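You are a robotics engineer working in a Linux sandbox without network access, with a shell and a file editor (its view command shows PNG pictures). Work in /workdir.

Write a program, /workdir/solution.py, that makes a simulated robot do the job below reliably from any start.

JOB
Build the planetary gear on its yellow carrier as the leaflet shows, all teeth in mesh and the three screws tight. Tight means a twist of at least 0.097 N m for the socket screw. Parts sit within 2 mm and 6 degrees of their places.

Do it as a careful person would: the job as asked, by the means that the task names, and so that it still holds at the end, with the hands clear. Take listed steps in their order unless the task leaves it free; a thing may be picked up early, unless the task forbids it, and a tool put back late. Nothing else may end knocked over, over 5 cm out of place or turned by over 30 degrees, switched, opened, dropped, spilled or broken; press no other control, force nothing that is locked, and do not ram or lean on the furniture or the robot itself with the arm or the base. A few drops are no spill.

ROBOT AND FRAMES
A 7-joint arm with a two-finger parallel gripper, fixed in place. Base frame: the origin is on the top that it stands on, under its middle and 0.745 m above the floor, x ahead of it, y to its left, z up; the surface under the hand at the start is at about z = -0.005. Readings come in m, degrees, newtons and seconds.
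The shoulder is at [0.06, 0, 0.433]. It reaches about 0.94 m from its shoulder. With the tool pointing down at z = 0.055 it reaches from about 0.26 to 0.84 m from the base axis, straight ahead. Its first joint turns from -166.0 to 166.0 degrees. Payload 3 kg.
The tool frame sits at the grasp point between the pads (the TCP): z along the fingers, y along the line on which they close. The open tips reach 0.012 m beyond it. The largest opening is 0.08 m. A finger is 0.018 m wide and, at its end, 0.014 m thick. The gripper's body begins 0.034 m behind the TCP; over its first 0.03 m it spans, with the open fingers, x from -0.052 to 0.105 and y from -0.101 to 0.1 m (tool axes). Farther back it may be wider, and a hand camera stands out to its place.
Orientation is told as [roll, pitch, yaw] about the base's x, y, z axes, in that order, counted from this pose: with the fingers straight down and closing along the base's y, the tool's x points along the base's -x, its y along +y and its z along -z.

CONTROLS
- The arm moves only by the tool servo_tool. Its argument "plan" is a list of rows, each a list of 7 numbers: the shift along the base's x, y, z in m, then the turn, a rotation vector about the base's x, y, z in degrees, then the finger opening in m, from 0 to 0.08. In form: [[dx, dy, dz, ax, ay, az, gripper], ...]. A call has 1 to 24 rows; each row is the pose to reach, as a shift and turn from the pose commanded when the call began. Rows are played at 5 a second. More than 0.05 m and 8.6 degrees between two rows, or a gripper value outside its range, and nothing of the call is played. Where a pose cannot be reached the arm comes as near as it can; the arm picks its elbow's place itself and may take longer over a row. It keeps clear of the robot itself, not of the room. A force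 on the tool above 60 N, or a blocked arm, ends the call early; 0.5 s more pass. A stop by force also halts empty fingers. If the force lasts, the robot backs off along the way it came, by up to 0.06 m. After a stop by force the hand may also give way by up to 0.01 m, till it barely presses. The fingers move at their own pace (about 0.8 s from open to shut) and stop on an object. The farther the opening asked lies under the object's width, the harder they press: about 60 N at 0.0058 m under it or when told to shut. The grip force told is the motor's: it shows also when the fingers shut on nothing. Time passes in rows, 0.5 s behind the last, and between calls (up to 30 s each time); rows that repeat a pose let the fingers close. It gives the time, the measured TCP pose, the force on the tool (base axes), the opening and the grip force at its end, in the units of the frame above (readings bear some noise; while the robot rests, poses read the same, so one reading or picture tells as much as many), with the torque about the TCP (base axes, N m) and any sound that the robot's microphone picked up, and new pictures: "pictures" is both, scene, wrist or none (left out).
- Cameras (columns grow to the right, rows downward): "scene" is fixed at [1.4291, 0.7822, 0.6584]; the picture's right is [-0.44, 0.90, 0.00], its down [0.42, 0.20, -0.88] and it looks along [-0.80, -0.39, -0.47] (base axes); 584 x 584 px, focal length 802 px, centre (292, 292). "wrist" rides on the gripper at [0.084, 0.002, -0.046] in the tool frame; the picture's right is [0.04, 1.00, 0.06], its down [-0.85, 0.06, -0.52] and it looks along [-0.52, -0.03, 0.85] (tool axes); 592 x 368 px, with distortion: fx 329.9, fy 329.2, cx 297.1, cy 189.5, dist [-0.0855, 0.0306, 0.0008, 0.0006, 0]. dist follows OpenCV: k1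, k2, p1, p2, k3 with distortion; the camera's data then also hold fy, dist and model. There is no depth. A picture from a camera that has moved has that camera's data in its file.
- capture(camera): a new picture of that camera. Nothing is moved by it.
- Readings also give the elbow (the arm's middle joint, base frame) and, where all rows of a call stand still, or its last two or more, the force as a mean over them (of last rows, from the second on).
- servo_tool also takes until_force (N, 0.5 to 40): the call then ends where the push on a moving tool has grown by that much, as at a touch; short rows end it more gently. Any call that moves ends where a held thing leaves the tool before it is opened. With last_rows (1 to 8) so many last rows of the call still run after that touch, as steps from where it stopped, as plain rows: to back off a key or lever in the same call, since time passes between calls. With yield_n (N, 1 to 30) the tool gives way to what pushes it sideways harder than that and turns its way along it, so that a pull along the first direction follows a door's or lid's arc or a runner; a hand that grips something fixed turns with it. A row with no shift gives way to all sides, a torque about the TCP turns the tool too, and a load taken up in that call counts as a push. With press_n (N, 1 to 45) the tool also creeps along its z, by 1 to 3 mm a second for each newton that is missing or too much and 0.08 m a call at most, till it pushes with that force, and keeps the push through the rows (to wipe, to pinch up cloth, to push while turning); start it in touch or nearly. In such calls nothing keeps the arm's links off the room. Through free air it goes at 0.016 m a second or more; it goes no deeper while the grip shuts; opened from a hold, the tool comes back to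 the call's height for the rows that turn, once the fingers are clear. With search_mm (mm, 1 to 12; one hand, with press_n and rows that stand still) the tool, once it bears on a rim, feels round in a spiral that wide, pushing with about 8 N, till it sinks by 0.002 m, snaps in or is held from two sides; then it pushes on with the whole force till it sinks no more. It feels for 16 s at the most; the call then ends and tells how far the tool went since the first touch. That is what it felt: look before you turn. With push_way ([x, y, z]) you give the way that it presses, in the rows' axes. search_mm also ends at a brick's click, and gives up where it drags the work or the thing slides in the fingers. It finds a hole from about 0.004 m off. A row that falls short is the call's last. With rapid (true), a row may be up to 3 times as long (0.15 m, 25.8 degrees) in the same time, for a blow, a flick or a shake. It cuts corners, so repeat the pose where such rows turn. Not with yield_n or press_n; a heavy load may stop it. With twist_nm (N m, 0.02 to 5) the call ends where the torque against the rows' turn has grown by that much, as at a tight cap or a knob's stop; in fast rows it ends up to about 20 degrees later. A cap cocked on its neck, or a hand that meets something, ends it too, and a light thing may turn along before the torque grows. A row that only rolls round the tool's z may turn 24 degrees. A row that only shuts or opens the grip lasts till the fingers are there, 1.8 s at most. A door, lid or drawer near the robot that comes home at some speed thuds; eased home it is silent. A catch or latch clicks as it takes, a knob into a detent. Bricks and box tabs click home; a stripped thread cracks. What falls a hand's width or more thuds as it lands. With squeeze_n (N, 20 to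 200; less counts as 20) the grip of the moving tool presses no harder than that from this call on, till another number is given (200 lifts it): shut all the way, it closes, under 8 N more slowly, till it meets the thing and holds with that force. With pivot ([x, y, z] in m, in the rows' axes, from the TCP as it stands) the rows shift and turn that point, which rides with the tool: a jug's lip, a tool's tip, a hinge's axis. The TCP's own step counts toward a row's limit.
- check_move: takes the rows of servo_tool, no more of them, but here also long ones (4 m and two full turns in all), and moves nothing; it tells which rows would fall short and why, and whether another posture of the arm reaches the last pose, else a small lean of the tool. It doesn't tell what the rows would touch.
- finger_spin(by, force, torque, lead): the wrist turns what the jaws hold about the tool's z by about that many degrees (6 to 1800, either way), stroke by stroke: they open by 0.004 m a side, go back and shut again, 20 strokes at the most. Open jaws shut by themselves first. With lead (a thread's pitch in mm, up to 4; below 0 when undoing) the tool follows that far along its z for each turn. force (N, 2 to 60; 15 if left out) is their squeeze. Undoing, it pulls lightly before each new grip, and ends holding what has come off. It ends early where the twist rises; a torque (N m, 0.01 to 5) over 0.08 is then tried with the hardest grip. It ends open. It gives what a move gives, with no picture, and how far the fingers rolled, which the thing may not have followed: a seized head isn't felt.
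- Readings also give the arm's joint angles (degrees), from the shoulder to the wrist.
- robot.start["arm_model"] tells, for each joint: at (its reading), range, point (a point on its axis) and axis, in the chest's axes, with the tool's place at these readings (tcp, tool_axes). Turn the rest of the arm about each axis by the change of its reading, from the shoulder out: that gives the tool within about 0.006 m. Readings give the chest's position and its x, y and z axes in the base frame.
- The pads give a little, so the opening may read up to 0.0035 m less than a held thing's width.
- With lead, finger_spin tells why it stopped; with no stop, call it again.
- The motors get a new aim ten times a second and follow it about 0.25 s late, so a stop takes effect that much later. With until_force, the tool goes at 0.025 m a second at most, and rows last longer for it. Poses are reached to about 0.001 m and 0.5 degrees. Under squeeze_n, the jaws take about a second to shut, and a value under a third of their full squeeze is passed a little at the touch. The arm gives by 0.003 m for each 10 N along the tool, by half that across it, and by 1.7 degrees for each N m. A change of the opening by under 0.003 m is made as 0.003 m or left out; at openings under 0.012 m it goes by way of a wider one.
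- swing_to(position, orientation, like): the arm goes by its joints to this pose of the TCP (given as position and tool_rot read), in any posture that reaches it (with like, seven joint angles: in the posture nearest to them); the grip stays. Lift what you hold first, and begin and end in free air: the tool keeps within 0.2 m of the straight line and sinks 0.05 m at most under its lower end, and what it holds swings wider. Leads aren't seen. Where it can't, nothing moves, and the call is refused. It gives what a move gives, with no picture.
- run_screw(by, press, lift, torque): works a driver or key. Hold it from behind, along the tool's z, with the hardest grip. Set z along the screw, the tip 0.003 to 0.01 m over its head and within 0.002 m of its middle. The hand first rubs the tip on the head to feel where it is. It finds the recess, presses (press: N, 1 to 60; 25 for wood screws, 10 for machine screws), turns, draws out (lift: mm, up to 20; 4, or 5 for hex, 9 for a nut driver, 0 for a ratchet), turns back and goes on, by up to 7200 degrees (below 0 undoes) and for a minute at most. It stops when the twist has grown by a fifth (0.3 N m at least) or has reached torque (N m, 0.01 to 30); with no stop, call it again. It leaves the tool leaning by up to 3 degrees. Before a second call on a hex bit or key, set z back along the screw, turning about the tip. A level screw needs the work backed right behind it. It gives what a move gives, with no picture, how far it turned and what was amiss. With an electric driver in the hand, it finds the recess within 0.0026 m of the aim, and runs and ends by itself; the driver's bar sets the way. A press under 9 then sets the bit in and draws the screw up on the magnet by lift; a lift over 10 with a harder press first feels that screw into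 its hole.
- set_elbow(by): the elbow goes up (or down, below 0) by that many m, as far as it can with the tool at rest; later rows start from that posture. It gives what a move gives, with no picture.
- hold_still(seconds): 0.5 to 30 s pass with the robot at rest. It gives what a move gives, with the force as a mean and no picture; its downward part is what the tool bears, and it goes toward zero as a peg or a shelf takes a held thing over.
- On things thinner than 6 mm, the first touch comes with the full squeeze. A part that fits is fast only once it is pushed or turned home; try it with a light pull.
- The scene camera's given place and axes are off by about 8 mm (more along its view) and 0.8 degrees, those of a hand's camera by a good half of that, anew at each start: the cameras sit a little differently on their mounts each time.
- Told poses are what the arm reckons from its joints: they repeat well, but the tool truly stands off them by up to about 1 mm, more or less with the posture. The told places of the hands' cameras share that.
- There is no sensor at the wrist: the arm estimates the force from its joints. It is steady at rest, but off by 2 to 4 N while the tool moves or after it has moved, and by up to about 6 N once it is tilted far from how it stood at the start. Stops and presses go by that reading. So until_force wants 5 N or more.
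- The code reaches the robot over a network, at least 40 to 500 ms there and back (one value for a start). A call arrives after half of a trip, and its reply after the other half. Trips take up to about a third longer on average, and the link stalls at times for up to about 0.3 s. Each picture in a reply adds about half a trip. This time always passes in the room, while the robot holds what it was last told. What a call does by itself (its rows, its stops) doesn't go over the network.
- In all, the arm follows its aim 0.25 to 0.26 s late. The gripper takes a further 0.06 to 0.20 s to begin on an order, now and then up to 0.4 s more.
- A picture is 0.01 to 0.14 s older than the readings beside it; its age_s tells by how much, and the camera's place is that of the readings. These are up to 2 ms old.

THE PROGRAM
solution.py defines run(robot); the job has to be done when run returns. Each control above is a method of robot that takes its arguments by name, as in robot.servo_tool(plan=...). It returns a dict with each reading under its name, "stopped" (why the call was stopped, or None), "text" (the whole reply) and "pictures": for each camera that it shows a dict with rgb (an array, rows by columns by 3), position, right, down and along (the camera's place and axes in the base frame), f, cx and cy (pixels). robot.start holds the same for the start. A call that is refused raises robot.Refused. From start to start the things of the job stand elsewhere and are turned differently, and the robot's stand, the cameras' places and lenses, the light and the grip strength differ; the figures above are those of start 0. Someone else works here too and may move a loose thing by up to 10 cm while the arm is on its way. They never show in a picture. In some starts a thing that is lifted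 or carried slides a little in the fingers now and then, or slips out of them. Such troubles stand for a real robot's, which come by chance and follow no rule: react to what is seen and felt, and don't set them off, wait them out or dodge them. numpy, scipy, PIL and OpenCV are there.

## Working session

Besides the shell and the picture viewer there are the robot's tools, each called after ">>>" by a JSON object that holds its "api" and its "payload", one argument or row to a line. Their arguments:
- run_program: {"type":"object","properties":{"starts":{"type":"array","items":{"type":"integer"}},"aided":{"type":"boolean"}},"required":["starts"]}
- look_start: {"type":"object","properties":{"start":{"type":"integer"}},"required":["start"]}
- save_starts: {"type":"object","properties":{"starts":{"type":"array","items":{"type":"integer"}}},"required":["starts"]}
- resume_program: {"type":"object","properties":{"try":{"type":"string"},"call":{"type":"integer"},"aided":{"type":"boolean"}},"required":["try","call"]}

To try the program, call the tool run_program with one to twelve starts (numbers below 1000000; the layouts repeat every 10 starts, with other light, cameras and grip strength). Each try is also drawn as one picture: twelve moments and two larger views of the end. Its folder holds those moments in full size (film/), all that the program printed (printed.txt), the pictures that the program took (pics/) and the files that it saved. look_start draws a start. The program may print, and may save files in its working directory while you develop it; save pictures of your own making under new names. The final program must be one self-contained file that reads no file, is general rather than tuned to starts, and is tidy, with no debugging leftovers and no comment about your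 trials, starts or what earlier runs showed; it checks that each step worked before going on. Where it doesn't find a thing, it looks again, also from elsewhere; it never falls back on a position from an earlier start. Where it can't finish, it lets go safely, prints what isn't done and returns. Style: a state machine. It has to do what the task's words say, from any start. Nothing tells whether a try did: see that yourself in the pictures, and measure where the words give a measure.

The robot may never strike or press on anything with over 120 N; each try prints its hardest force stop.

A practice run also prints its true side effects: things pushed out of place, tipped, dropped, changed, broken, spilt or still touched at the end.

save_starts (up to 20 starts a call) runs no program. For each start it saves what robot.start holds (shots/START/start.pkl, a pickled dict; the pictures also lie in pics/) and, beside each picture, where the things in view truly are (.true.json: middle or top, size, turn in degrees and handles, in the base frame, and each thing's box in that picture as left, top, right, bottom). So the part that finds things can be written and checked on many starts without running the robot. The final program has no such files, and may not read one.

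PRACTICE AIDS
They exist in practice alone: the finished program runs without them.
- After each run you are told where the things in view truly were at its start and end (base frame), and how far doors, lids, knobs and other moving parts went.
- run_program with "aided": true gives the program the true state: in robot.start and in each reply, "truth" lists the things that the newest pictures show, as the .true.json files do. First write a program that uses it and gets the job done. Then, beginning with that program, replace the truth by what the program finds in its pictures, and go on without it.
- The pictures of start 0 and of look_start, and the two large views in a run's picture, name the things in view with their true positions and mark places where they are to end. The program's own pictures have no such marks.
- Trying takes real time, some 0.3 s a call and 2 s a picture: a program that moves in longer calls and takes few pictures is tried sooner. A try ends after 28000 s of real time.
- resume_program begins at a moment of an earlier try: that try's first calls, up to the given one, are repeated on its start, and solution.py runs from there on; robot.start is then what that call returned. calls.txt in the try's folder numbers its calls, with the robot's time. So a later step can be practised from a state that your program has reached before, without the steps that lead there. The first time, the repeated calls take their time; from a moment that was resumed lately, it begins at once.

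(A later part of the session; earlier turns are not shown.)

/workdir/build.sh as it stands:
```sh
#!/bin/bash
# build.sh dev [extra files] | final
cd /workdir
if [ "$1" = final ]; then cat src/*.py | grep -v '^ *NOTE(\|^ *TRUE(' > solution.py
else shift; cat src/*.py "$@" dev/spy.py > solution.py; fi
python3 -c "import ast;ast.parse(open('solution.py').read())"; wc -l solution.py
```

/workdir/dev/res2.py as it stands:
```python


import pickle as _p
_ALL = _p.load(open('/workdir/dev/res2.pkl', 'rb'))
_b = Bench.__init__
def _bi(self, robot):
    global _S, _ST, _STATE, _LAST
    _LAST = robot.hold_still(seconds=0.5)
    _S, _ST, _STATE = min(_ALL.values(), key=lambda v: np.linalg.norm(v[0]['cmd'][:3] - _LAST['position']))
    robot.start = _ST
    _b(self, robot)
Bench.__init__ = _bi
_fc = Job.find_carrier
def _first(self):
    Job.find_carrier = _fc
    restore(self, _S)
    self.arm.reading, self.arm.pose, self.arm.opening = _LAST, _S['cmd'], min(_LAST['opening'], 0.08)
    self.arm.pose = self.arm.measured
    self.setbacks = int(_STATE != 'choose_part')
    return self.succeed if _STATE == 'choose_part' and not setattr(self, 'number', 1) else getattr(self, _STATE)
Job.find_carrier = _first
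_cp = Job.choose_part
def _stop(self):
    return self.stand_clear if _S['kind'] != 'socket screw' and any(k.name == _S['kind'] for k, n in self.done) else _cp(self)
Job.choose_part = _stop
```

```bash
cd /workdir && sed -n 300,600p src/h_job.py
```

```text
    def set_in_the_open(self):
        self.let_go()
        raise Trouble(f"the {self.kind.name} cannot be gripped as it is needed")

    def carry(self):
        cost, self.put, self.rise = self.plan_fitting(self.part, self.hold)
        NOTE("fitting", cost, self.put, self.rise)
        if not np.isfinite(cost):
            raise Trouble(f"no way to fit the {self.kind.name} is found")
        self.bench.look_at_carrier(self.put)
        self.put = self.seated_pose(self.put[3])
        self.bench.travel(self.above_work(self.put))
        if not self.holds():
            raise Trouble(f"the {self.kind.name} has slipped out")
        return self.insert

    def insert(self):
        """Lowers the part, stirring it lightly wherever it meets the work."""
        arm, kind, seat = self.arm, self.kind, self.bench.seat(self.kind, self.number)
        entry = shifted(self.put, UP * (kind.entry - kind.seat) * seat.unit)
        bottom = shifted(self.put, UP * (self.rise - 1.5 * MM))
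        if not arm.feel(shifted(entry, UP * 4 * MM)):
            arm.recentre(0.7)
            if not arm.feel(shifted(entry, -UP * 2.5 * MM)):
                arm.feel(bottom, 12)
        NOTE("inserted", True, (arm.measured - self.put) * [1000, 1000, 1000, 1, 1, 1])
        reaches = [1.3 * MM, 1.3 * MM, 2 * MM, 2.7 * MM]
        while reaches and self.shortfall() > 2 * MM and self.holds():
            height = arm.measured[2]
            arm.play(stirred(at_height(self.put, height), reaches[0], seat))
            if arm.measured[2] < height - 1.2 * MM and self.shortfall() > 0:
                arm.feel(bottom, 12)
            if arm.measured[2] > height - 3 * MM:
                reaches.pop(0)
            NOTE("inserted", True, (arm.measured - self.put) * [1000, 1000, 1000, 1, 1, 1])
        if self.holds() and self.sticks(self.shortfall()):
            return self.push_home
        if self.may_be_home():
            return self.release
        raise Trouble(f"the {kind.name} does not go in")

    def push_home(self):
        self.arm.push(self.put)
        NOTE("pushed", (self.arm.measured - self.put) * [1000, 1000, 1000, 1, 1, 1])
        return self.release

    def release(self):
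        arm, bench = self.arm, self.bench
        arm.jaws(self.opening(2 * MM))
        bench.load = None
        bench.fitted.append((self.kind, self.number))
        arm.go([self.above_work(arm.pose)], 0.06)
        arm.opening = WIDE_OPEN
        return self.choose_part

    def upright_over(self, point, turn):
        """The easier of the two upright poses that have the tips on a point, closing across that bearing."""
        poses = poses_at(point + UP * TIP, [turn, turn + 180], [0])
        cost = np.max([self.bench.strain(poses + (0, 0, 0, side * STROKE / 2, 0, 0)) for side in (-1, 0, 1)], axis=0)
        cost += np.abs(poses[:, 3] - self.arm.pose[3]) / 300
        if not np.isfinite(cost.min()):
            raise Trouble("the work is out of reach")
        return poses[cost.argmin()]

    def touch(self, pose, opening, doubt):
        """Comes down to a pose, pushing home what sticks; tells how far above it the finger tips bear."""
        arm, over = self.arm, shifted(pose, UP * (doubt + 10 * MM))
        arm.jaws(opening)
        self.bench.travel(over)
        touched = arm.feel(shifted(pose, -UP * 5 * MM))
        if self.sticks(arm.measured[2] - pose[2]):
            arm.push(pose)
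            NOTE("pushed", (arm.measured - pose) * [1000, 1000, 1000, 1, 1, 1])
        if arm.jolted:
            touched = arm.feel(shifted(pose, -UP * 5 * MM))
        excess = arm.measured[2] - pose[2] if touched else -np.inf
        arm.go([over], 0.06)
        return excess

    def press_on(self, seat):
        """How far above its seat the part is felt to be; the ring is pressed at three places."""
        kind = seat.kind
        turns, out = (seat.turn + 120 * np.arange(3), RING.radius - 4) if kind is RING else ([seat.turn], 0)
        return np.array([self.touch(self.upright_over(seat.top + heading(turn) * out * seat.unit, turn),
                                    kind.grip[2] * seat.unit, (kind.entry - kind.seat) * seat.unit) for turn in turns])

    def check_seat(self):
        """Feels whether the part is down in its seat. A first press may only settle it."""
        bench, kind = self.bench, self.kind
        seat = bench.seat(kind, self.number)
        bench.look_at_carrier(self.upright_over(seat.top, seat.turn))
        seat = bench.seat(kind, self.number)
        usual, slack = (np.median(self.felt), 1.8 * MM) if self.felt else (0.3 * MM, 2.2 * MM)
        for _ in range(2):
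            excess = self.press_on(seat)
            NOTE("seat", excess / MM)
            if np.abs(excess - usual).max() <= slack:
                self.felt += list(excess)
                return self.succeed
        bench.fitted.remove((kind, self.number))
        if excess.max() > usual:
            bench.loose.append(replace(seat, top=seat.top + UP * np.maximum(excess, 0).mean(), doubt=4 * MM))
        raise Trouble(f"the {kind.name} is not in its seat")

    def succeed(self):
        self.done.add((self.kind, self.number))
        self.setbacks, self.shunned = 0, []
        self.bench.rise(self.bench.carrier.bench + 0.11, 0.08)
        self.arm.jaws(WIDE_OPEN)
        return self.choose_part

    # ---- the screws

    def reach_screw(self):
        """Feels the keeper beside the screw, so that the fingers can work just clear of it."""
        bench = self.bench
        seat = bench.seat(SCREW, self.number)
        bench.look_at_carrier(self.upright_over(seat.top, seat.turn))
        seat = bench.seat(SCREW, self.number)
        stand = self.upright_over(at_height(seat.top, bench.carrier.centre[2] + SCREW.entry * seat.unit), seat.turn)
        excess = self.touch(stand, self.opening(2.3 * MM), 10 * MM)
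        NOTE("keeper", excess / MM)
        if abs(excess) > 4 * MM:
            raise Trouble("the fingers do not get down to the keeper")
        self.put = shifted(stand, UP * excess)
        self.proud = np.inf
        return self.gauge_screw

    def gauge_screw(self):
        """Feels how far the head still stands off the keeper."""
        arm, head = self.arm, SCREW_HEAD * self.bench.carrier.scale
        over = shifted(self.put, UP * (head + 10 * MM))
        arm.go([at_height(arm.pose, over[2]), over], 0.06)
        arm.shut(20)
        arm.feel(shifted(self.put, UP * (head - 3 * MM)), 6)
        before, self.proud = self.proud, arm.measured[2] - self.put[2] - head
        NOTE("proud", self.proud / MM)
        arm.go([shifted(self.put, UP * (head + self.proud + 3 * MM))], 0.06)
        arm.jaws(self.opening(2.3 * MM))
        if self.proud < -2 * MM:
            self.bench.fitted.remove((SCREW, self.number))
            raise Trouble("the screw is not in its hole")
        if self.proud > max(1.1 * MM, before - 0.3 * MM):
            raise Trouble("the screw does not go down")
        if arm.feel(shifted(self.put, UP * 1.7 * MM)):
            raise Trouble("the fingers met something at the screw")
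        return self.run_down if self.proud > 1.1 * MM else self.tighten

    def strokes_for(self, depth, length):
        """How many whole strokes of that length sink the screw by that depth."""
        return int(depth / (SCREW_LEAD * self.bench.carrier.scale) * 360 / length)

    def stroke(self, middle, length, squeeze, count=1):
        """Turns the wrist back, shuts the fingers on the screw, turns it and opens them."""
        arm, wide = self.arm, self.opening(2.3 * MM)
        angles = np.tile([-1, 1, 3, 3, 3, 1, -1, -3, -3, -3], count) * length / 6
        stopped = arm.play(turned(middle, angles), np.tile([wide] * 4 + [0] * 5 + [wide], count), squeeze_n=squeeze)
        if stopped or apart(arm.measured, arm.pose) > 2.5 * MM:
            raise Trouble("the fingers met something at the screw")

    def run_down(self):
        """Turns the screw with a light grip until its head is nearly down."""
        middle = self.arm.pose
        for _ in range(self.strokes_for(self.proud - 0.25 * MM, 2 * STROKE)):
            self.stroke(middle, STROKE, 20, 2)
        return self.gauge_screw

    def resists(self, middle):
        """A slow stroke with the hardest grip; tells whether the wrist felt the twist of a tight screw."""
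        arm, way = self.arm, turned(middle, np.linspace(0.5, -0.5, 11) * HARD_STROKE)
        arm.go(way[:1])
        arm.shut(200)
        stopped = arm.play(way, twist_nm=TIGHT)
        arm.jaws(self.opening(2.3 * MM))
        arm.go(way[-1:])
        if stopped and "torque" not in stopped:
            raise Trouble("the fingers met something at the screw")
        return bool(stopped)

    def tighten(self):
        """More hard strokes than the gap takes, until the wrist feels the twist or the whole work turns along."""
        bench, middle = self.bench, shifted(self.put, UP * 0.8 * MM)
        self.arm.go(turned(middle, [-HARD_STROKE / 2]))
        first = bench.snap()
        TRUE(self, "before")
        for left in range(self.strokes_for(max(self.proud, 0) + 0.65 * MM, HARD_STROKE), -15, -1):
            if left > 0:
                self.stroke(middle, HARD_STROKE, 200)
            firm = left <= 0 and self.resists(middle)
            dragged = turn_between(first, bench.snap(), bench.carrier, middle[:3])
            TRUE(self, firm or left > 0, dragged)
            if firm or dragged < -2:
                bench.carrier.centre = swung(bench.carrier.centre, dragged, middle[:3])
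                bench.carrier.turn += dragged
                TRUE(self, "end")
                return self.succeed
        raise Trouble("the screw does not get tight")

    # ---- when a step has not worked

    def back_away(self):
        if self.bench.carrier:
            self.bench.rise(max(self.bench.carrier.bench + 0.18, self.arm.pose[2] + 0.01), 0.06)

    def resting_poses(self):
        """Whence and where the part is set down: on a bare spot if it had a peg or had toppled, else as it was."""
        part, hold, kind = self.part, self.hold, self.kind
        cost, rest = self.plan_standing(part, hold, self.pick)
        if not np.isfinite(cost) and (part.lies or kind.foot and kind is not SCREW):
            height = (kind.lying_height if part.lies else kind.height / 2) * part.unit
            cost, rest = self.plan_resting(part, hold, self.pick, part.middle, height)
        NOTE("rest", cost, rest)
        return (shifted(rest, UP * TALLEST_PART), rest) if np.isfinite(cost) else (self.viewing(self.pick), self.pick)

    def let_go(self):
        """Sets down what is in the hand, and gets the hand clear."""
        arm, bench = self.arm, self.bench
        if self.holds():
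            self.back_away()
            front, rest = self.resting_poses()
            bench.travel(front)
            arm.feel(self.raised(rest))
            if arm.feel(shifted(rest, -UP * 3 * MM)) and self.kind is SCREW and arm.measured[2] > rest[2] + 4 * MM:
                arm.play([arm.pose] * 2, press_n=9, search_mm=4, push_way=[0, 0, -1])
            arm.jaws(self.opening(3.5 * MM))
        elif bench.load is not None:
            arm.jaws(np.clip(arm.width + 4 * MM, self.opening(2 * MM), WIDE_OPEN))
        bench.load = None
        self.back_away()
        arm.jaws(WIDE_OPEN)

    def recover(self):
        """Gets clear and looks again. A part in the hand gets a second go before it is gripped anew."""
        if self.holds() and self.setbacks % 2 and self.hold.fits(self.part):
            self.back_away()
        else:
            self.shunned += [] if self.pick is None else [self.pick]
            self.let_go()
        return self.find_carrier_again if self.calibrated else self.find_carrier

    def find_carrier_again(self):
        bench = self.bench
        for shift in (0, *spokes(4) * 0.1):
            view = bench.look_down_at(bench.carrier.centre + shift, 0.32, bench.carrier.bench + 0.17)
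            if view and bench.sight_carrier(view, 0.13):
                return self.carry if self.holds() else self.find_parts
        raise Trouble("the carrier is not found")

    # ---- the end

    def stand_clear(self):
        self.let_go()

    def undone(self):
        counts = {kind: sum((kind, number) not in self.done for number in range(kind.count)) for kind in ORDER}
        return [f"{count} x {kind.name} not {'tight' if kind is SCREW else 'fitted'}"
                for kind, count in counts.items() if count]


def run(robot):
    job = Job(robot)
    state, reason = job.find_carrier, None
    while state:
        try:
            state = state()
        except (Trouble, robot.Refused) as trouble:
            NOTE("TROUBLE", trouble)
            job.setbacks, reason = job.setbacks + 1, trouble
            state = job.recover if job.setbacks < PATIENCE else job.stand_clear if job.setbacks < PATIENCE + 2 else None
    if job.undone():
        print(f"Not done, because {reason}:", "; ".join(job.undone()))
```

```bash
cd /workdir && ./build.sh dev dev/res2.py
```

```text
2117 solution.py
```

>>> {"api": "resume_program", "payload": {
  "try": "060_start103",
  "call": 921
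}}

```text
start 103: the program ran to its end; ended at 2255 s after 340 calls; force stops 0; side effects: none; picture: runs/063_start103/film.png
truly, at the start (base frame, m): thrust washer middle [0.36, -0.05, 0.017], turned -4.0 degrees; thrust washer middle [0.368, 0.003, 0.017], turned -12.0 degrees; thrust washer middle [0.375, 0.057, 0.017], turned 1.0 degrees; needle bearing middle [0.291, -0.022, 0.015], turned 55.0 degrees; needle bearing middle [0.292, 0.023, 0.015], turned -69.0 degrees; needle bearing middle [0.3, 0.067, 0.015], turned 163.0 degrees; planet gear middle [0.231, -0.032, 0.015], turned -164.0 degrees; planet gear middle [0.239, 0.022, 0.015], turned 3.0 degrees; planet gear middle [0.261, 0.082, 0.015], turned -157.0 degrees; spacer collar middle [0.166, -0.023, 0.018], turned -8.0 degrees; spacer collar middle [0.174, 0.031, 0.018], turned -64.0 degrees; spacer collar middle [0.181, 0.084, 0.018], turned -8.0 degrees; thrust button middle [0.347, 0.152, 0.0], turned 32.0 degrees; sun gear middle [0.235, 0.204, 0.025], turned -5.0 degrees; ring gear middle [0.715, 0.057, 0.007], turned 6.0 degrees; keeper plate middle [0.716, 0.2, 0.006], turned -9.0 degrees
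truly, at the end (base frame, m): planet gear middle [0.555, 0.107, 0.028], turned -143.0 degrees; planet gear middle [0.545, 0.054, 0.028], turned -166.0 degrees; spacer collar middle [0.555, 0.108, 0.041], turned -69.0 degrees; spacer collar middle [0.545, 0.054, 0.041], turned -30.0 degrees; sun gear middle [0.534, 0.083, 0.047], turned -41.0 degrees; ring gear middle [0.535, 0.084, 0.026], turned 11.0 degrees; keeper plate middle [0.54, 0.09, 0.055], turned -41.0 degrees; socket screw middle [0.545, 0.054, 0.049], turned -71.0 degrees; hex key middle [0.887, 0.225, 0.054], turned 1.0 degrees; key block middle [0.888, 0.169, 0.019], turned 1.0 degrees; planet carrier middle [0.534, 0.084, 0.022], turned -41.0 degrees; face seal box middle [0.986, 0.614, 0.079], turned 6.0 degrees
Not done, because no way to grip a socket screw is found: 1 x socket screw not tight
```

```bash
cd /workdir; grep -v "stock \| key \|elbow\|row 1'" runs/063_start103/notes.txt | cut -c1-190 | head -120
```

```text
4 ===== socket screw 2
4 plan 5.475 Hold(pitch=44, twist=0, pinch=0.0) [ 0.8876 0.1696 0.0348 -138. 44. 0. ]
11 measure socket screw [0.8889 0.1708 0.024 ] moved [-0.3332 -0.2818 -1.163] alike 1.0 support 0.88 0.0 1.0 
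11 replan 5.371 Hold(pitch=44, twist=0, pinch=0.0) [ 0.8872 0.1693 0.0336 -138. 44. 0. ]
16 grasped 8.488 [0.4749 0.1045 0.3656 0.1 0.1 0. ]
18 fitting 0.8345 [ 0.5062 0.0744 0.0738 19. 44. 0. ] 0.0
21 carrier 0.02 0 (array([0.7031, 0.1045, 0.4736]), 0.1656)
26 inserted True [ 0.5858 0.0025 -1.974 0.3 -0.1 0. ]
31 carrier 0.02 0 (array([ 0.4097, -0.2209, -0.0402]), -0.0607)
36 keeper 1.071
39 proud -2.784
41 TROUBLE the screw is not in its hole
47 carrier 0.13 0 (array([ 0.1332, 0.4803, -0.3924]), 0.0702)
68 ===== socket screw 2
68 plan inf None None
68 TROUBLE no way to grip a socket screw is found
74 carrier 0.13 0 (array([-0.4079, 0.085 , 0.0433]), -0.0232)
95 ===== socket screw 2
95 plan 7.762 Hold(pitch=-12, twist=290, pinch=-6.5) [ 0.6136 0.0481 0.0099 146.4 -12. 0. ]
101 lying socket screw [0.6026 0.0386 0.0001] moved [ 4.614 -8.447 -0.6 ] 272.4 0.25
101 TROUBLE the socket screw is not where it was
107 carrier 0.13 0 (array([-0.1224, -0.1815, -0.3092]), -0.0559)
128 ===== socket screw 2
128 plan inf None None
128 TROUBLE no way to grip a socket screw is found
134 carrier 0.13 0 (array([ 0.1562, 0.12 , -0.0136]), 0.0193)
155 ===== socket screw 2
155 plan inf None None
155 TROUBLE no way to grip a socket screw is found
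161 carrier 0.13 0 (array([ 0.1513, -0.1911, -0.0885]), 0.0178)
182 ===== socket screw 2
182 plan 11.4 Hold(pitch=-12, twist=70, pinch=-6.5) [ 0.516 0.1656 0.0099 -80. -12. 0. ]
183 ! travel {'would fall short': 'row 18, 19, 20, 21, 22, 23, 24 (row 18: joint 5, 6 at its end (1 is at the shoulder); short by 0.001 m and 26.0 degrees; another posture of the arm reaches
184 ! travel {'would fall short': 'row 18, 19, 20, 21, 22, 23, 24 (row 18: joint 5, 6 at its end (1 is at the shoulder); short by 0.002 m and 26.0 degrees; another posture of the arm reaches
185 ! travel {'would fall short': 'row 17, 18, 19, 20, 21, 22 (row 17: joint 7 at its end (1 is at the shoulder); short by 0.003 m and 35.0 degrees; another posture of the arm reaches the la
186 ! travel {'would fall short': 'row 17, 18, 19, 20, 21, 22 (row 17: joint 7 at its end (1 is at the shoulder); short by 0.002 m and 28.0 degrees; another posture of the arm reaches the la
187 ! travel {'would fall short': 'row 16, 17, 18, 19, 20, 21, 22 (row 16: joint 7 at its end (1 is at the shoulder); short by 0.001 m and 37.0 degrees; another posture of the arm reaches th
188 ! travel {'would fall short': 'row 16, 17, 18, 19, 20, 21, 22, 23 (row 16: joint 7 at its end (1 is at the shoulder); short by 0.001 m and 28.0 degrees; another posture of the arm reache
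189 ! travel {'would fall short': 'row 15, 16, 17, 18, 19, 20, 21, 22 (row 15: joint 7 at its end (1 is at the shoulder); short by 0.003 m and 39.0 degrees; another posture of the arm reache
190 ! travel {'would fall short': 'row 15, 16, 17, 18, 19, 20, 21, 22, 23 (row 15: joint 7 at its end (1 is at the shoulder); short by 0.003 m and 39.0 degrees; another posture of the arm re
191 ! travel {'would fall short': 'row 15, 16, 17, 18, 19, 20, 21, 22, 23 (row 15: joint 7 at its end (1 is at the shoulder); short by 0.003 m and 40.0 degrees; another posture of the arm re
192 ! travel {'would fall short': 'row 15, 16, 17, 18, 19, 20, 21, 22, 23 (row 15: joint 7 at its end (1 is at the shoulder); short by 0.002 m and 31.0 degrees; another posture of the arm re
193 ! travel {'would fall short': 'row 15, 16, 17, 18, 19, 20, 21, 22, 23 (row 15: joint 7 at its end (1 is at the shoulder); short by 0.004 m and 32.0 degrees; another posture of the arm re
194 ! travel {'would fall short': 'row 15, 16, 17, 18, 19, 20, 21, 22, 23 (row 15: joint 7 at its end (1 is at the shoulder); short by 0.003 m and 32.0 degrees; another posture of the arm re
195 ! travel {'would fall short': 'row 15, 16, 17, 18, 19, 20, 21, 22, 23 (row 15: joint 7 at its end (1 is at the shoulder); short by 0.006 m and 57.0 degrees; another posture of the arm re
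196 ! travel {'would fall short': 'row 8, 9, 15, 16, 17, 18, 19, 20, 21, 22, 23 (row 8: the arm is stretched; short by 0.013 m and 11.0 degrees; another posture of the arm reaches the last p
197 ! travel {'would fall short': 'row 8, 9, 15, 16, 17, 18, 19, 20, 21, 22, 23 (row 8: the arm is stretched; short by 0.021 m and 17.0 degrees; another posture of the arm reaches the last p
199 swing [ 30. 53.2 -12. 56.3 -32.2 59.3 -97.1] [ 21.64 1.002 -2.695 128.3 -14.72 53.57 108] True 0.03 0.03
206 lying socket screw [ 0.5367 0.1557 -0. ] moved [27.91 4.046 -0.3 ] 353.0 0.32
206 TROUBLE the socket screw is not where it was
212 carrier 0.13 0 (array([ 0.5288, -0.0369, -0.1387]), -0.0925)
233 ===== socket screw 2
233 plan 0.9213 Hold(pitch=0, twist=0, pinch=0.0) [ 0.8168 -0.1258 0.0327 -48. 0. 0. ]
239 measure socket screw [ 0.8142 -0.1221 0.0259] moved [-2.585 3.702 0.272 ] alike 0.0 support 0.25 0.0 1.0 
239 TROUBLE the socket screw is not where it was
245 carrier 0.13 0 (array([ 0.1183, 0.1528, -0.2004]), 0.0601)
264 ! travel {'would fall short': 'row 4, 5, 6, 7, 8, 9, 10, 11, 12, 13, 14, 15, 16, 17, 18, 19, 20, 21, 22, 23, 24 (row 4: the arm is stretched; short by 0.011 m and 7.0 degrees; another po
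265 ! travel {'would fall short': 'row 4, 5, 6, 7, 8, 9, 10, 11, 12, 13, 14, 15, 16, 17, 18, 19, 20, 21, 22, 23, 24 (row 4: the arm is stretched; short by 0.022 m and 15.0 degrees; another p
266 ! travel {'would fall short': 'row 4, 5, 6, 7, 8, 9, 10, 11, 12, 13, 14, 15, 16, 17, 18, 19, 20, 21, 22, 23, 24 (row 4: the arm is stretched; short by 0.022 m and 15.0 degrees; another p
267 ! travel {'would fall short': 'row 4, 5, 6, 7, 8, 9, 10, 11, 12, 13, 14, 15, 16, 17, 18, 19, 20, 21, 22, 23, 24 (row 4: the arm is stretched; short by 0.022 m and 15.0 degrees; another p
268 ! travel {'would fall short': 'row 4, 5, 6, 7, 8, 9, 10, 11, 12, 13, 14, 15, 16, 17, 18, 19, 20, 21, 22, 23, 24 (row 4: the arm is stretched; short by 0.022 m and 15.0 degrees; another p
269 ! travel {'would fall short': 'row 4, 5, 6, 7, 8, 9, 10, 11, 12, 13, 14, 15, 16, 17, 18, 19, 20, 21, 22, 23, 24 (row 4: the arm is stretched; short by 0.022 m and 15.0 degrees; another p
270 ! travel {'would fall short': 'row 3, 4, 5, 6, 7, 8, 9, 10, 11, 12, 13, 14, 15, 16, 17, 18, 19, 20, 21, 22, 23, 24 (row 3: the arm is stretched; short by 0.011 m and 7.0 degrees; another
271 ! travel {'would fall short': 'row 3, 4, 5, 6, 7, 8, 9, 10, 11, 12, 13, 14, 15, 16, 17, 18, 19, 20, 21, 22, 23, 24 (row 3: the arm is stretched; short by 0.011 m and 7.0 degrees; another
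272 ! travel {'would fall short': 'row 3, 4, 5, 6, 7, 8, 9, 10, 11, 12, 13, 14, 15, 16, 17, 18, 19, 20, 21, 22, 23, 24 (row 3: the arm is stretched; short by 0.009 m and 7.0 degrees; another
273 ! travel {'would fall short': 'row 4, 5, 6, 7, 8, 9, 10, 11, 12, 13, 14, 15, 16, 17, 18, 19, 20, 21, 22, 23, 24 (row 4: the arm is stretched; short by 0.02 m and 16.0 degrees; another po
274 ! travel {'would fall short': 'row 4, 5, 6, 7, 8, 9, 10, 11, 12, 13, 14, 15, 16, 17, 18, 19, 20, 21, 22, 23, 24 (row 4: the arm is stretched; short by 0.011 m and 9.0 degrees; another po
275 ! travel {'would fall short': 'row 4, 5, 6, 7, 8, 9, 10, 11, 12, 13, 14, 15, 16, 17, 18, 19, 20, 21, 22, 23, 24 (row 4: the arm is stretched; short by 0.013 m and 11.0 degrees; another p
276 ! travel {'would fall short': 'row 5, 6, 7, 8, 9, 10, 11, 12, 13, 14, 15, 16, 17, 18, 19, 20, 21, 22, 23, 24 (row 5: the arm is stretched; short by 0.015 m and 12.0 degrees; another post
278 swing [ 0.5 51. -25.4 60.1 60.7 81.6 73.2] [ 28.14 50.71 -8.052 59.94 -36.42 59.09 -94.92] True 0.03 0.03
282 ===== socket screw 2
282 plan inf None None
282 TROUBLE no way to grip a socket screw is found
288 carrier 0.13 0 (array([-0.5582, 0.0088, -0.1766]), 0.0884)
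309 ===== socket screw 2
309 plan inf None None
309 TROUBLE no way to grip a socket screw is found
315 carrier 0.13 0 (array([-0.2412, -0.0777, 0.2083]), -0.0644)
337 ===== socket screw 2
337 plan inf None None
337 TROUBLE no way to grip a socket screw is found
340 cpu 219 280
```

View /workdir/runs/063_start103/film.png

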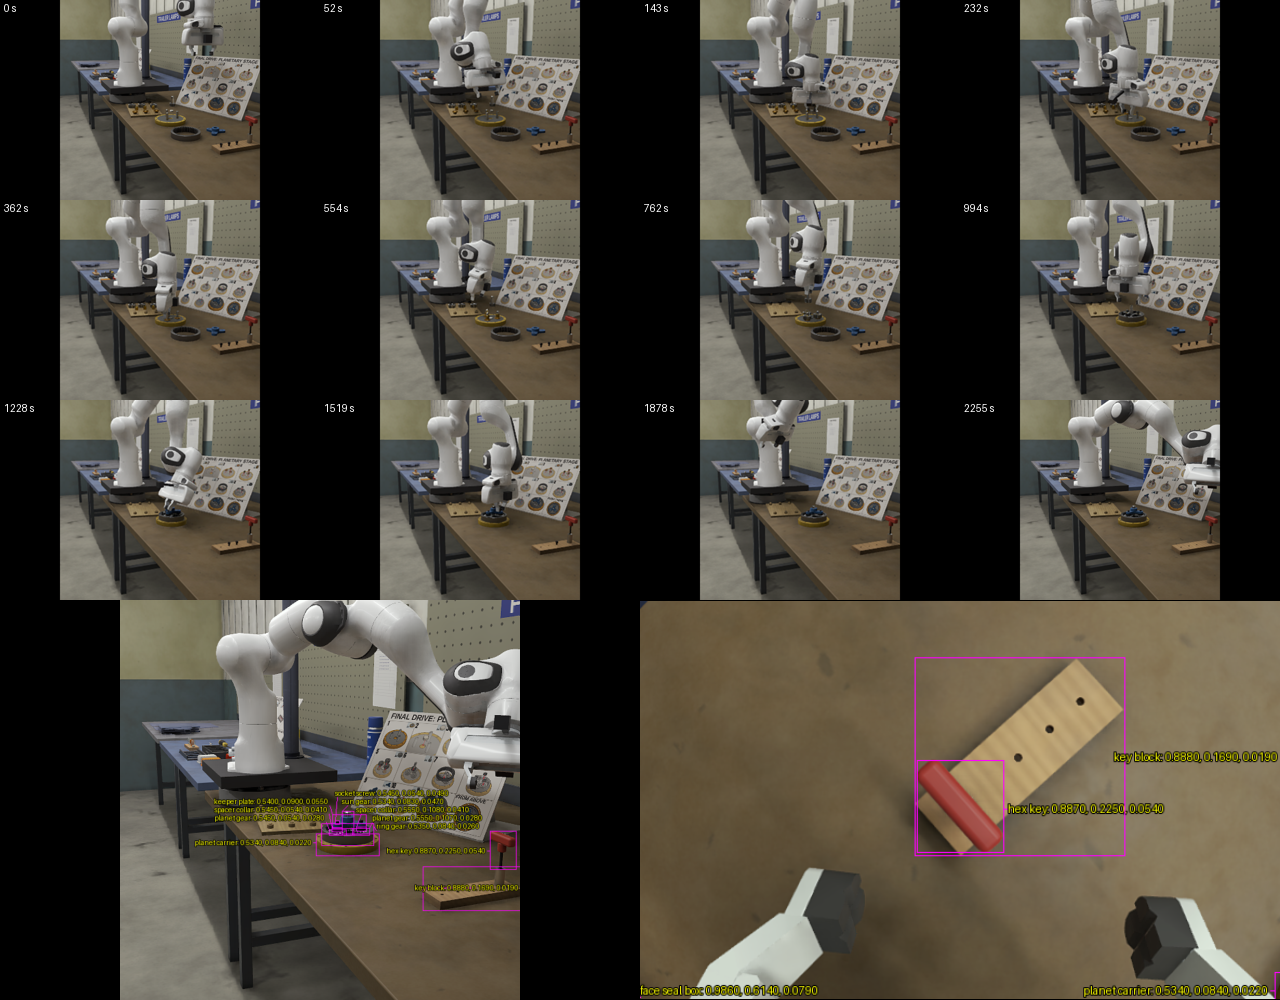

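```bash
cd /workdir && cat dev/fin.py; ls runs/063_start103/ runs/063_start103/pics | head -40; sed -n 915,970p runs/063_start103/calls.txt | cut -c1-200
```

```text
# offline access to the pictures of a try made with the final build
import glob,json,re,cv2,numpy as np
def shots(run):
    calls=[l.split() for l in open(f'/workdir/runs/{run}/calls.txt') if 'capture' in l]
    files=sorted(glob.glob(f'/workdir/runs/{run}/pics/*_wrist.png'),key=lambda f:int(f.split('/')[-1].split('_')[0]))[1:]
    return {int(c[0]):f for c,f in zip(calls,files)}
def picture(f):
    p=json.load(open(f[:-3]+'json')); p['rgb']=cv2.imread(f)[...,::-1].copy(); return p
if __name__=='__main__':
    import sys
    S=shots(sys.argv[1]); ims=[]
    for n in sys.argv[2:]:
        im=cv2.imread(S[int(n)]); cv2.putText(im,n,(5,20),0,0.7,(0,255,255),2); ims.append(im)
    cols=2 if len(ims)<=6 else 3
    while len(ims)%cols: ims.append(ims[0]*0)
    W=np.vstack([np.hstack(ims[i:i+cols]) for i in range(0,len(ims),cols)])
    if cols==3: W=cv2.resize(W,None,fx=.75,fy=.75,interpolation=cv2.INTER_AREA)
    cv2.imwrite('/workdir/v/m.png',W)
runs/063_start103/:
calls.txt
film
film.png
log.pkl
notes.txt
pics
printed.txt
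solution.py

runs/063_start103/pics:
1004_wrist.json
1004_wrist.png
1014_wrist.json
1014_wrist.png
1030_wrist.json
1030_wrist.png
1033_wrist.json
1033_wrist.png
1036_wrist.json
1036_wrist.png
1039_wrist.json
1039_wrist.png
1042_wrist.json
1042_wrist.png
1045_wrist.json
1045_wrist.png
1048_wrist.json
1048_wrist.png
1052_wrist.json
1052_wrist.png
1058_wrist.json
1058_wrist.png
1061_wrist.json
1061_wrist.png
1064_wrist.json
1064_wrist.png
1067_wrist.json
1067_wrist.png
1070_wrist.json
915 1668.5 s capture
916 1670.5 s servo_tool
917 1672.6 s servo_tool
918 1675.1 s servo_tool
919 1676.5 s servo_tool
920 1678.0 s servo_tool
921 1678.2 s capture
922 1679.5 s hold_still
923 1679.7 s check_move
924 1681.3 s servo_tool
925 1683.2 s servo_tool
926 1684.2 s check_move
927 1687.5 s servo_tool
928 1690.7 s servo_tool
929 1690.8 s capture
930 1691.1 s check_move
931 1692.6 s servo_tool
932 1692.8 s capture
933 1695.4 s servo_tool
934 1695.5 s check_move
935 1700.6 s servo_tool
936 1702.7 s servo_tool
937 1705.0 s servo_tool
938 1706.9 s servo_tool
939 1708.5 s servo_tool
940 1708.8 s check_move
941 1713.9 s servo_tool
942 1714.1 s capture
943 1714.4 s check_move
944 1716.5 s servo_tool
945 1720.2 s servo_tool
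946 1721.8 s servo_tool
947 1723.7 s servo_tool
948 1725.2 s servo_tool
949 1727.1 s servo_tool
950 1727.3 s check_move
951 1729.6 s servo_tool
952 1729.7 s capture
953 1733.7 s servo_tool
954 1733.8 s check_move
955 1735.3 s servo_tool
956 1738.4 s servo_tool
957 1739.8 s servo_tool
958 1741.1 s servo_tool
959 1743.6 s servo_tool
960 1746.1 s servo_tool
961 1747.4 s servo_tool
962 1748.9 s servo_tool
963 1749.0 s check_move
964 1751.9 s servo_tool
965 1753.8 s servo_tool
966 1754.0 s check_move
967 1756.1 s servo_tool
968 1756.2 s capture
969 1756.6 s check_move
970 1759.9 s servo_tool
```

```bash
cd /workdir && ls runs/063_start103/pics | grep png | sort -n | head -12; python3 - <<'E'
import cv2,numpy as np,glob
fs=sorted(glob.glob('runs/063_start103/pics/*_wrist.png'),key=lambda f:int(f.split('/')[-1].split('_')[0]))
print(fs[:8])
ims=[]
for f in fs[:6]:
    im=cv2.imread(f); cv2.putText(im,f.split('/')[-1],(5,20),0,0.7,(0,255,255),2); ims.append(im)
cv2.imwrite('v/m.png',np.vstack([np.hstack(ims[i:i+2]) for i in range(0,6,2)]))
E
```

```text
982_wrist.png
991_wrist.png
994_wrist.png
1004_wrist.png
1014_wrist.png
1030_wrist.png
1033_wrist.png
1036_wrist.png
1039_wrist.png
1042_wrist.png
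1045_wrist.png
1048_wrist.png
['runs/063_start103/pics/982_wrist.png', 'runs/063_start103/pics/991_wrist.png', 'runs/063_start103/pics/994_wrist.png', 'runs/063_start103/pics/1004_wrist.png', 'runs/063_start103/pics/1014_wrist.png', 'runs/063_start103/pics/1030_wrist.png', 'runs/063_start103/pics/1033_wrist.png', 'runs/063_start103/pics/1036_wrist.png']
```

View /workdir/v/m.png

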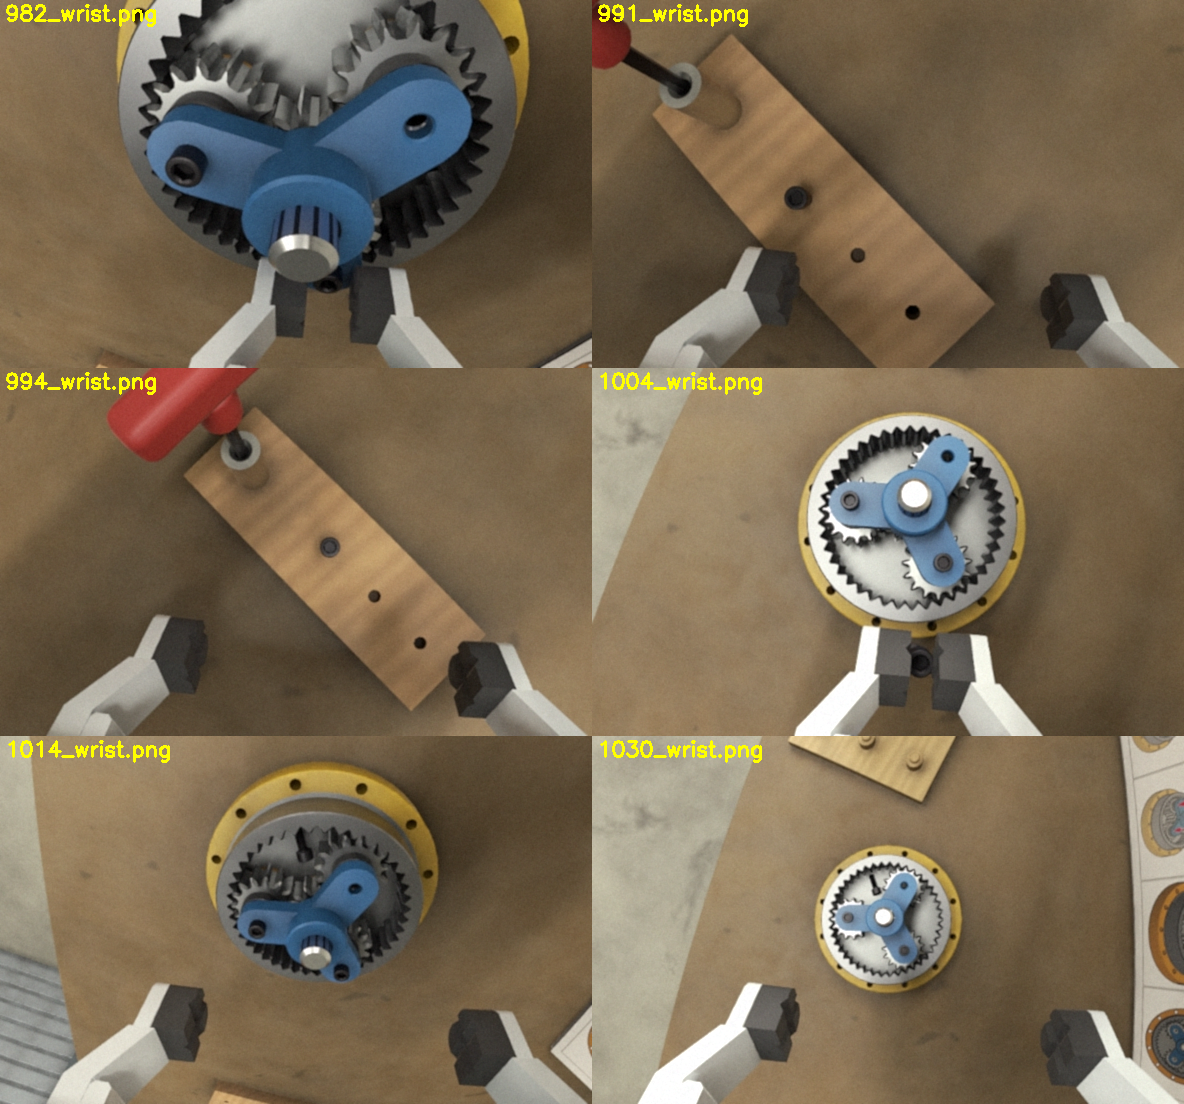

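```bash
cd /workdir && cat dev/calls.py | head -40; python3 dev/calls.py 063_start103 10 32 2>&1 | cut -c1-260
```

```text
from lib import *
start,log=load('runs/'+sys.argv[1]); a,b=int(sys.argv[2]),int(sys.argv[3])
for i,(n,kw,r,st,tag) in list(enumerate(log,1))[a-1:b]:
    if 'position' in r: print(i,[x for x in st if x not in ('play','play_all')][-2:],{k:v for k,v in kw.items() if k!='plan'},len(kw.get('plan',[])),r['position'],r['tool_rot'],'F',r['contact_force'],'w',r['opening'],r['finger_force'],(r['stopped'] or '')[11:24])
    else: print(i,n)
10 ['travel', 'go'] {} 4 [0.8562, 0.1414, 0.0786] [-0.4, 43.9, -138.2] F [-3.9, -0.5, -0.8] w 0.0799 0.0 
11 capture
12 ['grasp', 'go'] {} 2 [0.8559, 0.1409, 0.0772] [0.0, 44.0, -137.9] F [-3.3, -0.5, -0.7] w 0.0166 0.1 
13 check_move
14 ['feel', 'probe'] {'until_force': 7} 22 [0.8877, 0.1696, 0.0438] [0.0, 44.0, -137.9] F [-3.8, 0.1, -1.7] w 0.0166 0.1 
15 ['feel', 'probe'] {'until_force': 7} 7 [0.8877, 0.1691, 0.034] [0.0, 44.0, -137.9] F [-2.6, 0.3, -0.5] w 0.0166 0.0 
16 ['grasp', 'shut'] {'squeeze_n': 40} 6 [0.8877, 0.1694, 0.034] [0.0, 44.1, -137.9] F [-2.4, 0.4, 2.5] w 0.0079 37.2 
17 ['grasp', 'go'] {} 6 [0.887, 0.1694, 0.0558] [0.0, 44.1, -137.9] F [-3.0, 0.2, -1.4] w 0.0079 37.9 
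18 ['grasp', 'go'] {} 5 [0.8561, 0.1412, 0.0876] [0.1, 44.1, -137.9] F [-2.3, 0.3, -0.8] w 0.0079 37.6 
19 check_move
20 ['travel', 'go'] {} 22 [0.5953, 0.1094, 0.121] [-0.1, 43.9, 18.9] F [0.4, -0.7, 0.7] w 0.0079 37.4 
21 capture
22 check_move
23 ['travel', 'go'] {} 7 [0.5063, 0.0744, 0.1194] [0.0, 43.9, 18.8] F [0.6, 0.8, 0.7] w 0.0079 37.3 
24 ['feel', 'probe'] {'until_force': 7} 15 [0.5068, 0.0741, 0.0876] [0.0, 43.9, 18.8] F [0.3, 0.1, 0.9] w 0.0079 37.4 
25 ['feel', 'probe'] {'until_force': 7} 5 [0.5063, 0.0741, 0.0809] [0.0, 44.0, 19.3] F [0.6, -0.5, 0.4] w 0.0079 36.8 
26 ['feel', 'probe'] {'until_force': 12} 6 [0.5071, 0.0743, 0.0722] [0.0, 44.0, 19.3] F [1.3, -0.5, 0.8] w 0.0079 38.0 
27 ['release', 'jaws'] {} 3 [0.5071, 0.0743, 0.0721] [0.0, 44.0, 19.3] F [1.4, -0.6, 0.8] w 0.013 0.1 
28 ['release', 'go'] {} 6 [0.5062, 0.0741, 0.1197] [0.0, 43.9, 19.3] F [-0.2, 0.7, 0.3] w 0.013 0.1 
29 check_move
30 ['travel', 'go'] {} 8 [0.5083, 0.0786, 0.137] [0.1, 0.4, 19.3] F [-0.6, -0.2, -0.2] w 0.0799 0.1 
31 capture
32 ['touch', 'jaws'] {} 3 [0.5084, 0.0789, 0.1368] [-0.3, 0.0, 19.3] F [-0.5, -0.4, -0.1] w 0.013 0.0 
```

```bash
cd /workdir && cat dev/spy.py; sed -n 1,110p src/e_parts.py
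```

```text
_run = run
def run(robot):
    import pickle, time, traceback
    log = []
    def pack():
        for p in log[-1][2]['pictures'].values() if log else ():
            if p['rgb'].ndim == 3: p['rgb'] = cv2.imencode('.png', p['rgb'])[1]
    class Spy:
        start = robot.start
        Refused = robot.Refused
        def __getattr__(self, name):
            def call(**kw):
                pack(); r = getattr(robot, name)(**kw)
                st = [f.name for f in traceback.extract_stack()[:-1]]
                log.append((name, kw, r, st[len(st) - 1 - st[::-1].index('run'):], _state() if name == 'capture' else {}))
                TAG['last'] = r; TAG['n'] = len(log); r['real'] = __import__('os').times().elapsed
                extra = {k: v for k, v in r.items() if k not in KNOWN and not k.startswith('stopped')}
                if extra or r.get('stopped') and 'as was asked' not in r['stopped']: NOTE('!', st[-3], (r.get('stopped') or '')[:70], extra)
                return r
            return call
    try:
        _run(Spy())
    except BaseException:
        NOTE(traceback.format_exc())
        print('CRASH')
    finally:
        pack()
        pickle.dump((globals().get("_ST", robot.start), log), open('log.pkl', 'wb'))
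        NOTE('cpu', round(time.process_time()), __import__('resource').getrusage(0).ru_maxrss // 1024)
TAG = {'n': 0}
KNOWN = ['real', 'text', 'time', 'position', 'tool_rot', 'contact_force', 'wrist_torque', 'opening', 'finger_force', 'joint angles', 'elbow', "joints allow a turn about the tool's z of", 'chest position', 'chest axes', 'truth', 'pictures', 'mean force', 'taken', 'every row is in reach', 'stops so far', 'the tool went since the first touch']
def restore(job, s):
    b = job.bench; K = {k.name: k for k in ORDER}
    mk = lambda p: Part(K[p[0]], np.array(p[1]), *p[2:])
    b.mount, b.cast, b.carrier = s['mount'], s['cast'], Carrier(*s['carrier'])
    b.leaflet, b.key = s['leaflet'] and Box(*s['leaflet']), [Post(*s['key'][0]), Box(*s['key'][1])] if s['key'] and len(s['key']) == 2 else []
    b.fitted = [(K[k], n) for k, n in s['fitted']]; b.loose = [mk(p) for p in s['loose']]
    job.kind, job.number, job.pick, job.put = K.get(s['kind']), s['number'], s['pick'], s.get('put')
    job.done = {(K[k], n) for k, n in s.get('done', [f for f in s['fitted'] if 'screw' not in f[0]])}; job.calibrated = True
    b.bare, b.load, job.hold, job.rise = s.get('bare', []), s.get('load'), s.get('hold') and Hold(*s['hold']), s.get('rise', 0)
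    b.pegs = [Post(*p) for p in s.get('pegs', [])]
    job.part = s['part'] and next((p for p in b.loose if apart(p.top, s['part'][1]) < 1e-6), mk(s['part']))
_init = Job.__init__
def _keep(self, robot):
    _init(self, robot); TAG['job'] = self
Job.__init__ = _keep
def _state():
    j = TAG['job']; b = j.bench; c = b.carrier
    pp = lambda p: p and (p.kind.name, p.top.copy(), p.unit, p.turn, p.doubt, p.lies)
    bb = lambda x: x and (x.centre, x.half, x.axes)
    return dict(mount=b.mount, cast=b.cast, carrier=c and (c.centre, c.turn, c.scale), kind=j.kind and j.kind.name, number=j.number,
                part=pp(j.part), pose=j.arm.measured, cmd=j.arm.pose.copy(), width=j.arm.width, fitted=[(k.name, n) for k, n in b.fitted],
                loose=[pp(p) for p in b.loose], leaflet=bb(b.leaflet), key=b.key and [(b.key[0].top, b.key[0].radius), bb(b.key[1])], pick=j.pick, done=[(k.name, n) for k, n in j.done],
                put=j.put, pegs=[(p.top, p.radius) for p in b.pegs], bare=list(b.bare), load=b.load, hold=j.hold and (j.hold.pitch, j.hold.twist, j.hold.pinch), rise=j.rise)
def NOTE(*a):
    import re
    text = re.sub(r'\s+', ' ', ' '.join(map(str, a)))
    text = re.sub(r'-?\d+\.\d{3,}(e-?\d+)?', lambda m: '%.4g' % round(float(m[0]), 4), text)
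    with open('notes.txt', 'a') as f: print(TAG['n'], text, file=f)
np.set_printoptions(precision=4, suppress=True, linewidth=170, legacy='1.25')
if hasattr(Job, 'exp'):
    _exp = Job.exp
    def _guard(self):
        try: return _exp(self)
        except Exception as e: raise SystemError(e)
    Job.exp = _guard
def TRUE(job, *a):
    if 'truth' not in TAG['last']:
        TAG.setdefault('tr', []).append(a[-1] if a[0] else 'x')
        if a[0] == 'end': NOTE('tighten', TAG.pop('tr'))
        return
    r = TAG['last']
    if a[0] == 'before':
        job.robot.capture(camera='scene'); r = job.robot.capture(camera='wrist'); TAG['tr'] = []
    if a[0] == 'end': return NOTE('tighten', ' '.join(TAG['tr']))
    s = [t['yaw'] for t in r['truth'] if t['name'][:8] == 'socket s' and apart(t['centre'], job.put) < .02] + [np.nan]
    c = [t['yaw'] for t in r['truth'] if t['name'][:8] == 'planet c'] + [np.nan]
    if a[0] == 'before': TAG['y0'] = (s[0], c[0]); return
    TAG['tr'].append('%s%.0f' % ('' if a[0] else 'x', wrap(TAG['y0'][0] - s[0])) + ('/%.1f/%.1f' % (wrap(c[0] - TAG['y0'][1]), a[1]) if a[1] or abs(wrap(c[0] - TAG['y0'][1])) > .5 else ''))


# ---------------------------------------------------------------------------- the loose parts

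RED, BLUE, DARK, COOL = (1, 0, 0), (0, 0, 1), (-1, 0, 0), (-1, 0, 1)
LIGHTER, DARKER = (0.5, 0.5, 0.5), (-0.5, -0.5, -0.5)
BRASSY = ((1, 0, 0), (1, 0, -1))
GREY = (-0.3, 0.22)
ALL, FAR, NEAR = 0, 1, -1
KEEPER_RECESS = 3  # mm, round each screw hole on its lower face


@dataclass(frozen=True)
class Kind:
    """A kind of part. Lengths are nominal, in mm; depths count down from its top.

    A cue (mix, a, b, enough) says that a mix of colours is stronger on circle a than on circle b
    or, with no mix, that they differ. A circle is a radius, or a radius and a depth.
    An edge (radius, depth, mix, side) is a circle where the mix rises outward.
    """
    name: str
    count: int
    radius: float
    height: float
    foot: float  # how high above the bench it is laid out
    seat: float  # how high above the carrier's face its foot belongs
    entry: float  # the height at which its foot first meets the work
    grip: tuple  # the width between the pads, how deep the tips go, and the opening to press on its top
    warmth: tuple  # the range of red over blue on the first circle of its cues
    cues: tuple
    edges: tuple
    teeth: tuple = (0, 0, 0)  # their number, and the circle on which they show
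    lean: float = 0.0  # how far from upright its axis is when it has toppled
    lying_grip: tuple = ()  # the width between the pads, and how far beyond and below its top the tips go
    heel: tuple = ()  # if it is to be stood up: the radius at which it tips, and a lean from which it settles
    profile: tuple = ()  # circles along a part that can lie on its side, from its top to its foot
    tint: tuple = ()  # the mix by which its side stands out from the bench

    @property
    def central(self):
        return self.count == 1

    @property
    def lying_height(self):
        """Of its middle, when it has toppled."""
        return (self.profile[0][0] if self.profile else 0) - np.cos(np.radians(self.lean)) * self.height / 2

    def lying_axes(self, turns):
        return heading(turns) * np.sin(np.radians(self.lean)) + UP * np.cos(np.radians(self.lean))


BUTTON = Kind(
    "thrust button", 1, radius=10, height=8, foot=0, seat=-4, entry=0, grip=(20, 5, 0), warmth=GREY,
    cues=((BLUE, 8, 13, 0.5), (BLUE, 3, 19, 0.45)),
    edges=((9.9, 0.7, DARKER, ALL),))
WASHER = Kind(
    "thrust washer", 3, radius=15, height=4, foot=18, seat=0, entry=36, grip=(30, 4.5, 18), warmth=(0.3, 3),
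    cues=((BRASSY, 9, 5.2, 0.3), (BRASSY, 13, 5.2, 0.3), (None, 13, 17, 0.3)),
    edges=((14.7, 0.7, None, ALL), (6.9, 0.7, RED, ALL)))
BEARING = Kind(
    "needle bearing", 3, radius=9, height=20, foot=9, seat=4, entry=36, grip=(18, 12, 14.5), warmth=(0.35, 3),
    cues=((RED, 7.6, 4, 0.7), (None, 7.8, 11, 0.2)),
    edges=((6.6, 0.2, RED, ALL),), lean=90, lying_grip=(18, -3, 8.7),
    profile=((9, 2), (9, 6), (9, 10), (9, 14), (9, 18)), tint=(-1.2, 2.6, -1.8))
PLANET = Kind(
    "planet gear", 3, radius=21, height=20, foot=9, seat=4, entry=36, grip=(41.5, 11, 24), warmth=GREY,
    cues=((BLUE, 12.5, 7.5, 0.8), (BLUE, 14.5, 23, 0.5)),
    edges=((10.5, 0, LIGHTER, ALL), (9.4, 1.2, LIGHTER, ALL)), teeth=(15, 17.5, 0.5))
SUN = Kind(
    "sun gear", 1, radius=17.5, height=62.5, foot=0, seat=4, entry=24, grip=(16, 20, 0), warmth=GREY,
    cues=((COOL, 4, (26, 42.5), 0.15), (COOL, (11, 42.5), (22, 42.5), 0.15), (None, (11, 42.5), (19, 42.5), 0.3)),
    edges=((6.05, 0, None, ALL), (8, 2, None, ALL)), teeth=(12, 13.8, 43),
    lean=102, lying_grip=(16, -10, 7.5), heel=(16, 20), tint=((-0.85, 0, 0), (-3, 0, 2.8)),
    profile=((7.8, 4), (7.8, 9), (7.8, 14), (8, 22), (8, 32), (16.5, 45), (16.5, 49), (16.5, 53), (16.5, 57)))
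RING = Kind(
    "ring gear", 1, radius=62.7, height=24, foot=0, seat=0, entry=24, grip=(12, 19, 0), warmth=GREY,
    cues=((COOL, 59, 70, 0.2), (COOL, 59, 45, 0.2), (BLUE, 59, 50, 0.3)),
    edges=((62.1, 0, (0.6, 0, -1), ALL),), teeth=(42, 53.8, 0.5))
COLLAR = Kind(
    "spacer collar", 3, radius=12, height=8, foot=18, seat=24, entry=36, grip=(24, 7, 16), warmth=GREY,
    cues=((DARK, 9, 18, 0.4), (COOL, 9, 18, 0.25), (COOL, 9, 1.5, 0.2)),
    edges=((12, 0.7, (1, 0, -0.5), FAR), (12, 7.3, (1, 0, -0.5), NEAR)))
KEEPER = Kind(
    "keeper plate", 1, radius=46, height=22, foot=0, seat=33, entry=66.5, grip=(32, 11, 21), warmth=(-3, -0.4),
    cues=((BLUE, 12, 6, 0.5), (COOL, 12, (52, 13), 0.4)),
    edges=((8.35, 0, BLUE, ALL),), teeth=(3, 34, 13.2), lean=180, lying_grip=(24, 30, -9), heel=(29, 65))
SCREW = Kind(
    "socket screw", 3, radius=5, height=22, foot=9.5, seat=31.7, entry=41.8, grip=(10, 5.3, 0), warmth=(-0.3, 0.45),
    cues=((COOL, 3, 8, 0.12), (COOL, 3, 14, 0.12), (DARK, (1, 9), (9, 9), 0.3), (DARK, (1, 9), (16, 9), 0.3)),
    edges=((5, 0.4, LIGHTER, FAR), (5, 5.9, LIGHTER, NEAR)), lean=83.5, lying_grip=(10, -3, 5),
    profile=((5, 1.5), (5, 3), (5, 4.5), (3, 8.5), (3, 12), (3, 16), (3, 20.5)), tint=((-0.85, 0, 0), (-1.7, 0, 1.4)))
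ORDER = (BUTTON, WASHER, BEARING, PLANET, SUN, RING, COLLAR, KEEPER, SCREW)


@dataclass(eq=False)
class Part:
    kind: Kind
    top: np.ndarray
    unit: float  # the true length of a nominal mm
    turn: float = 0.0  # the bearing of a tooth or arm, or of the top of a part that lies
    doubt: float = 2 * MM  # about its height
    lies: bool = False

    @property
    def middle(self):
        return self.on_axis(self.kind.height / 2)

    @property
    def base(self):
        return self.on_axis(self.kind.height)
```

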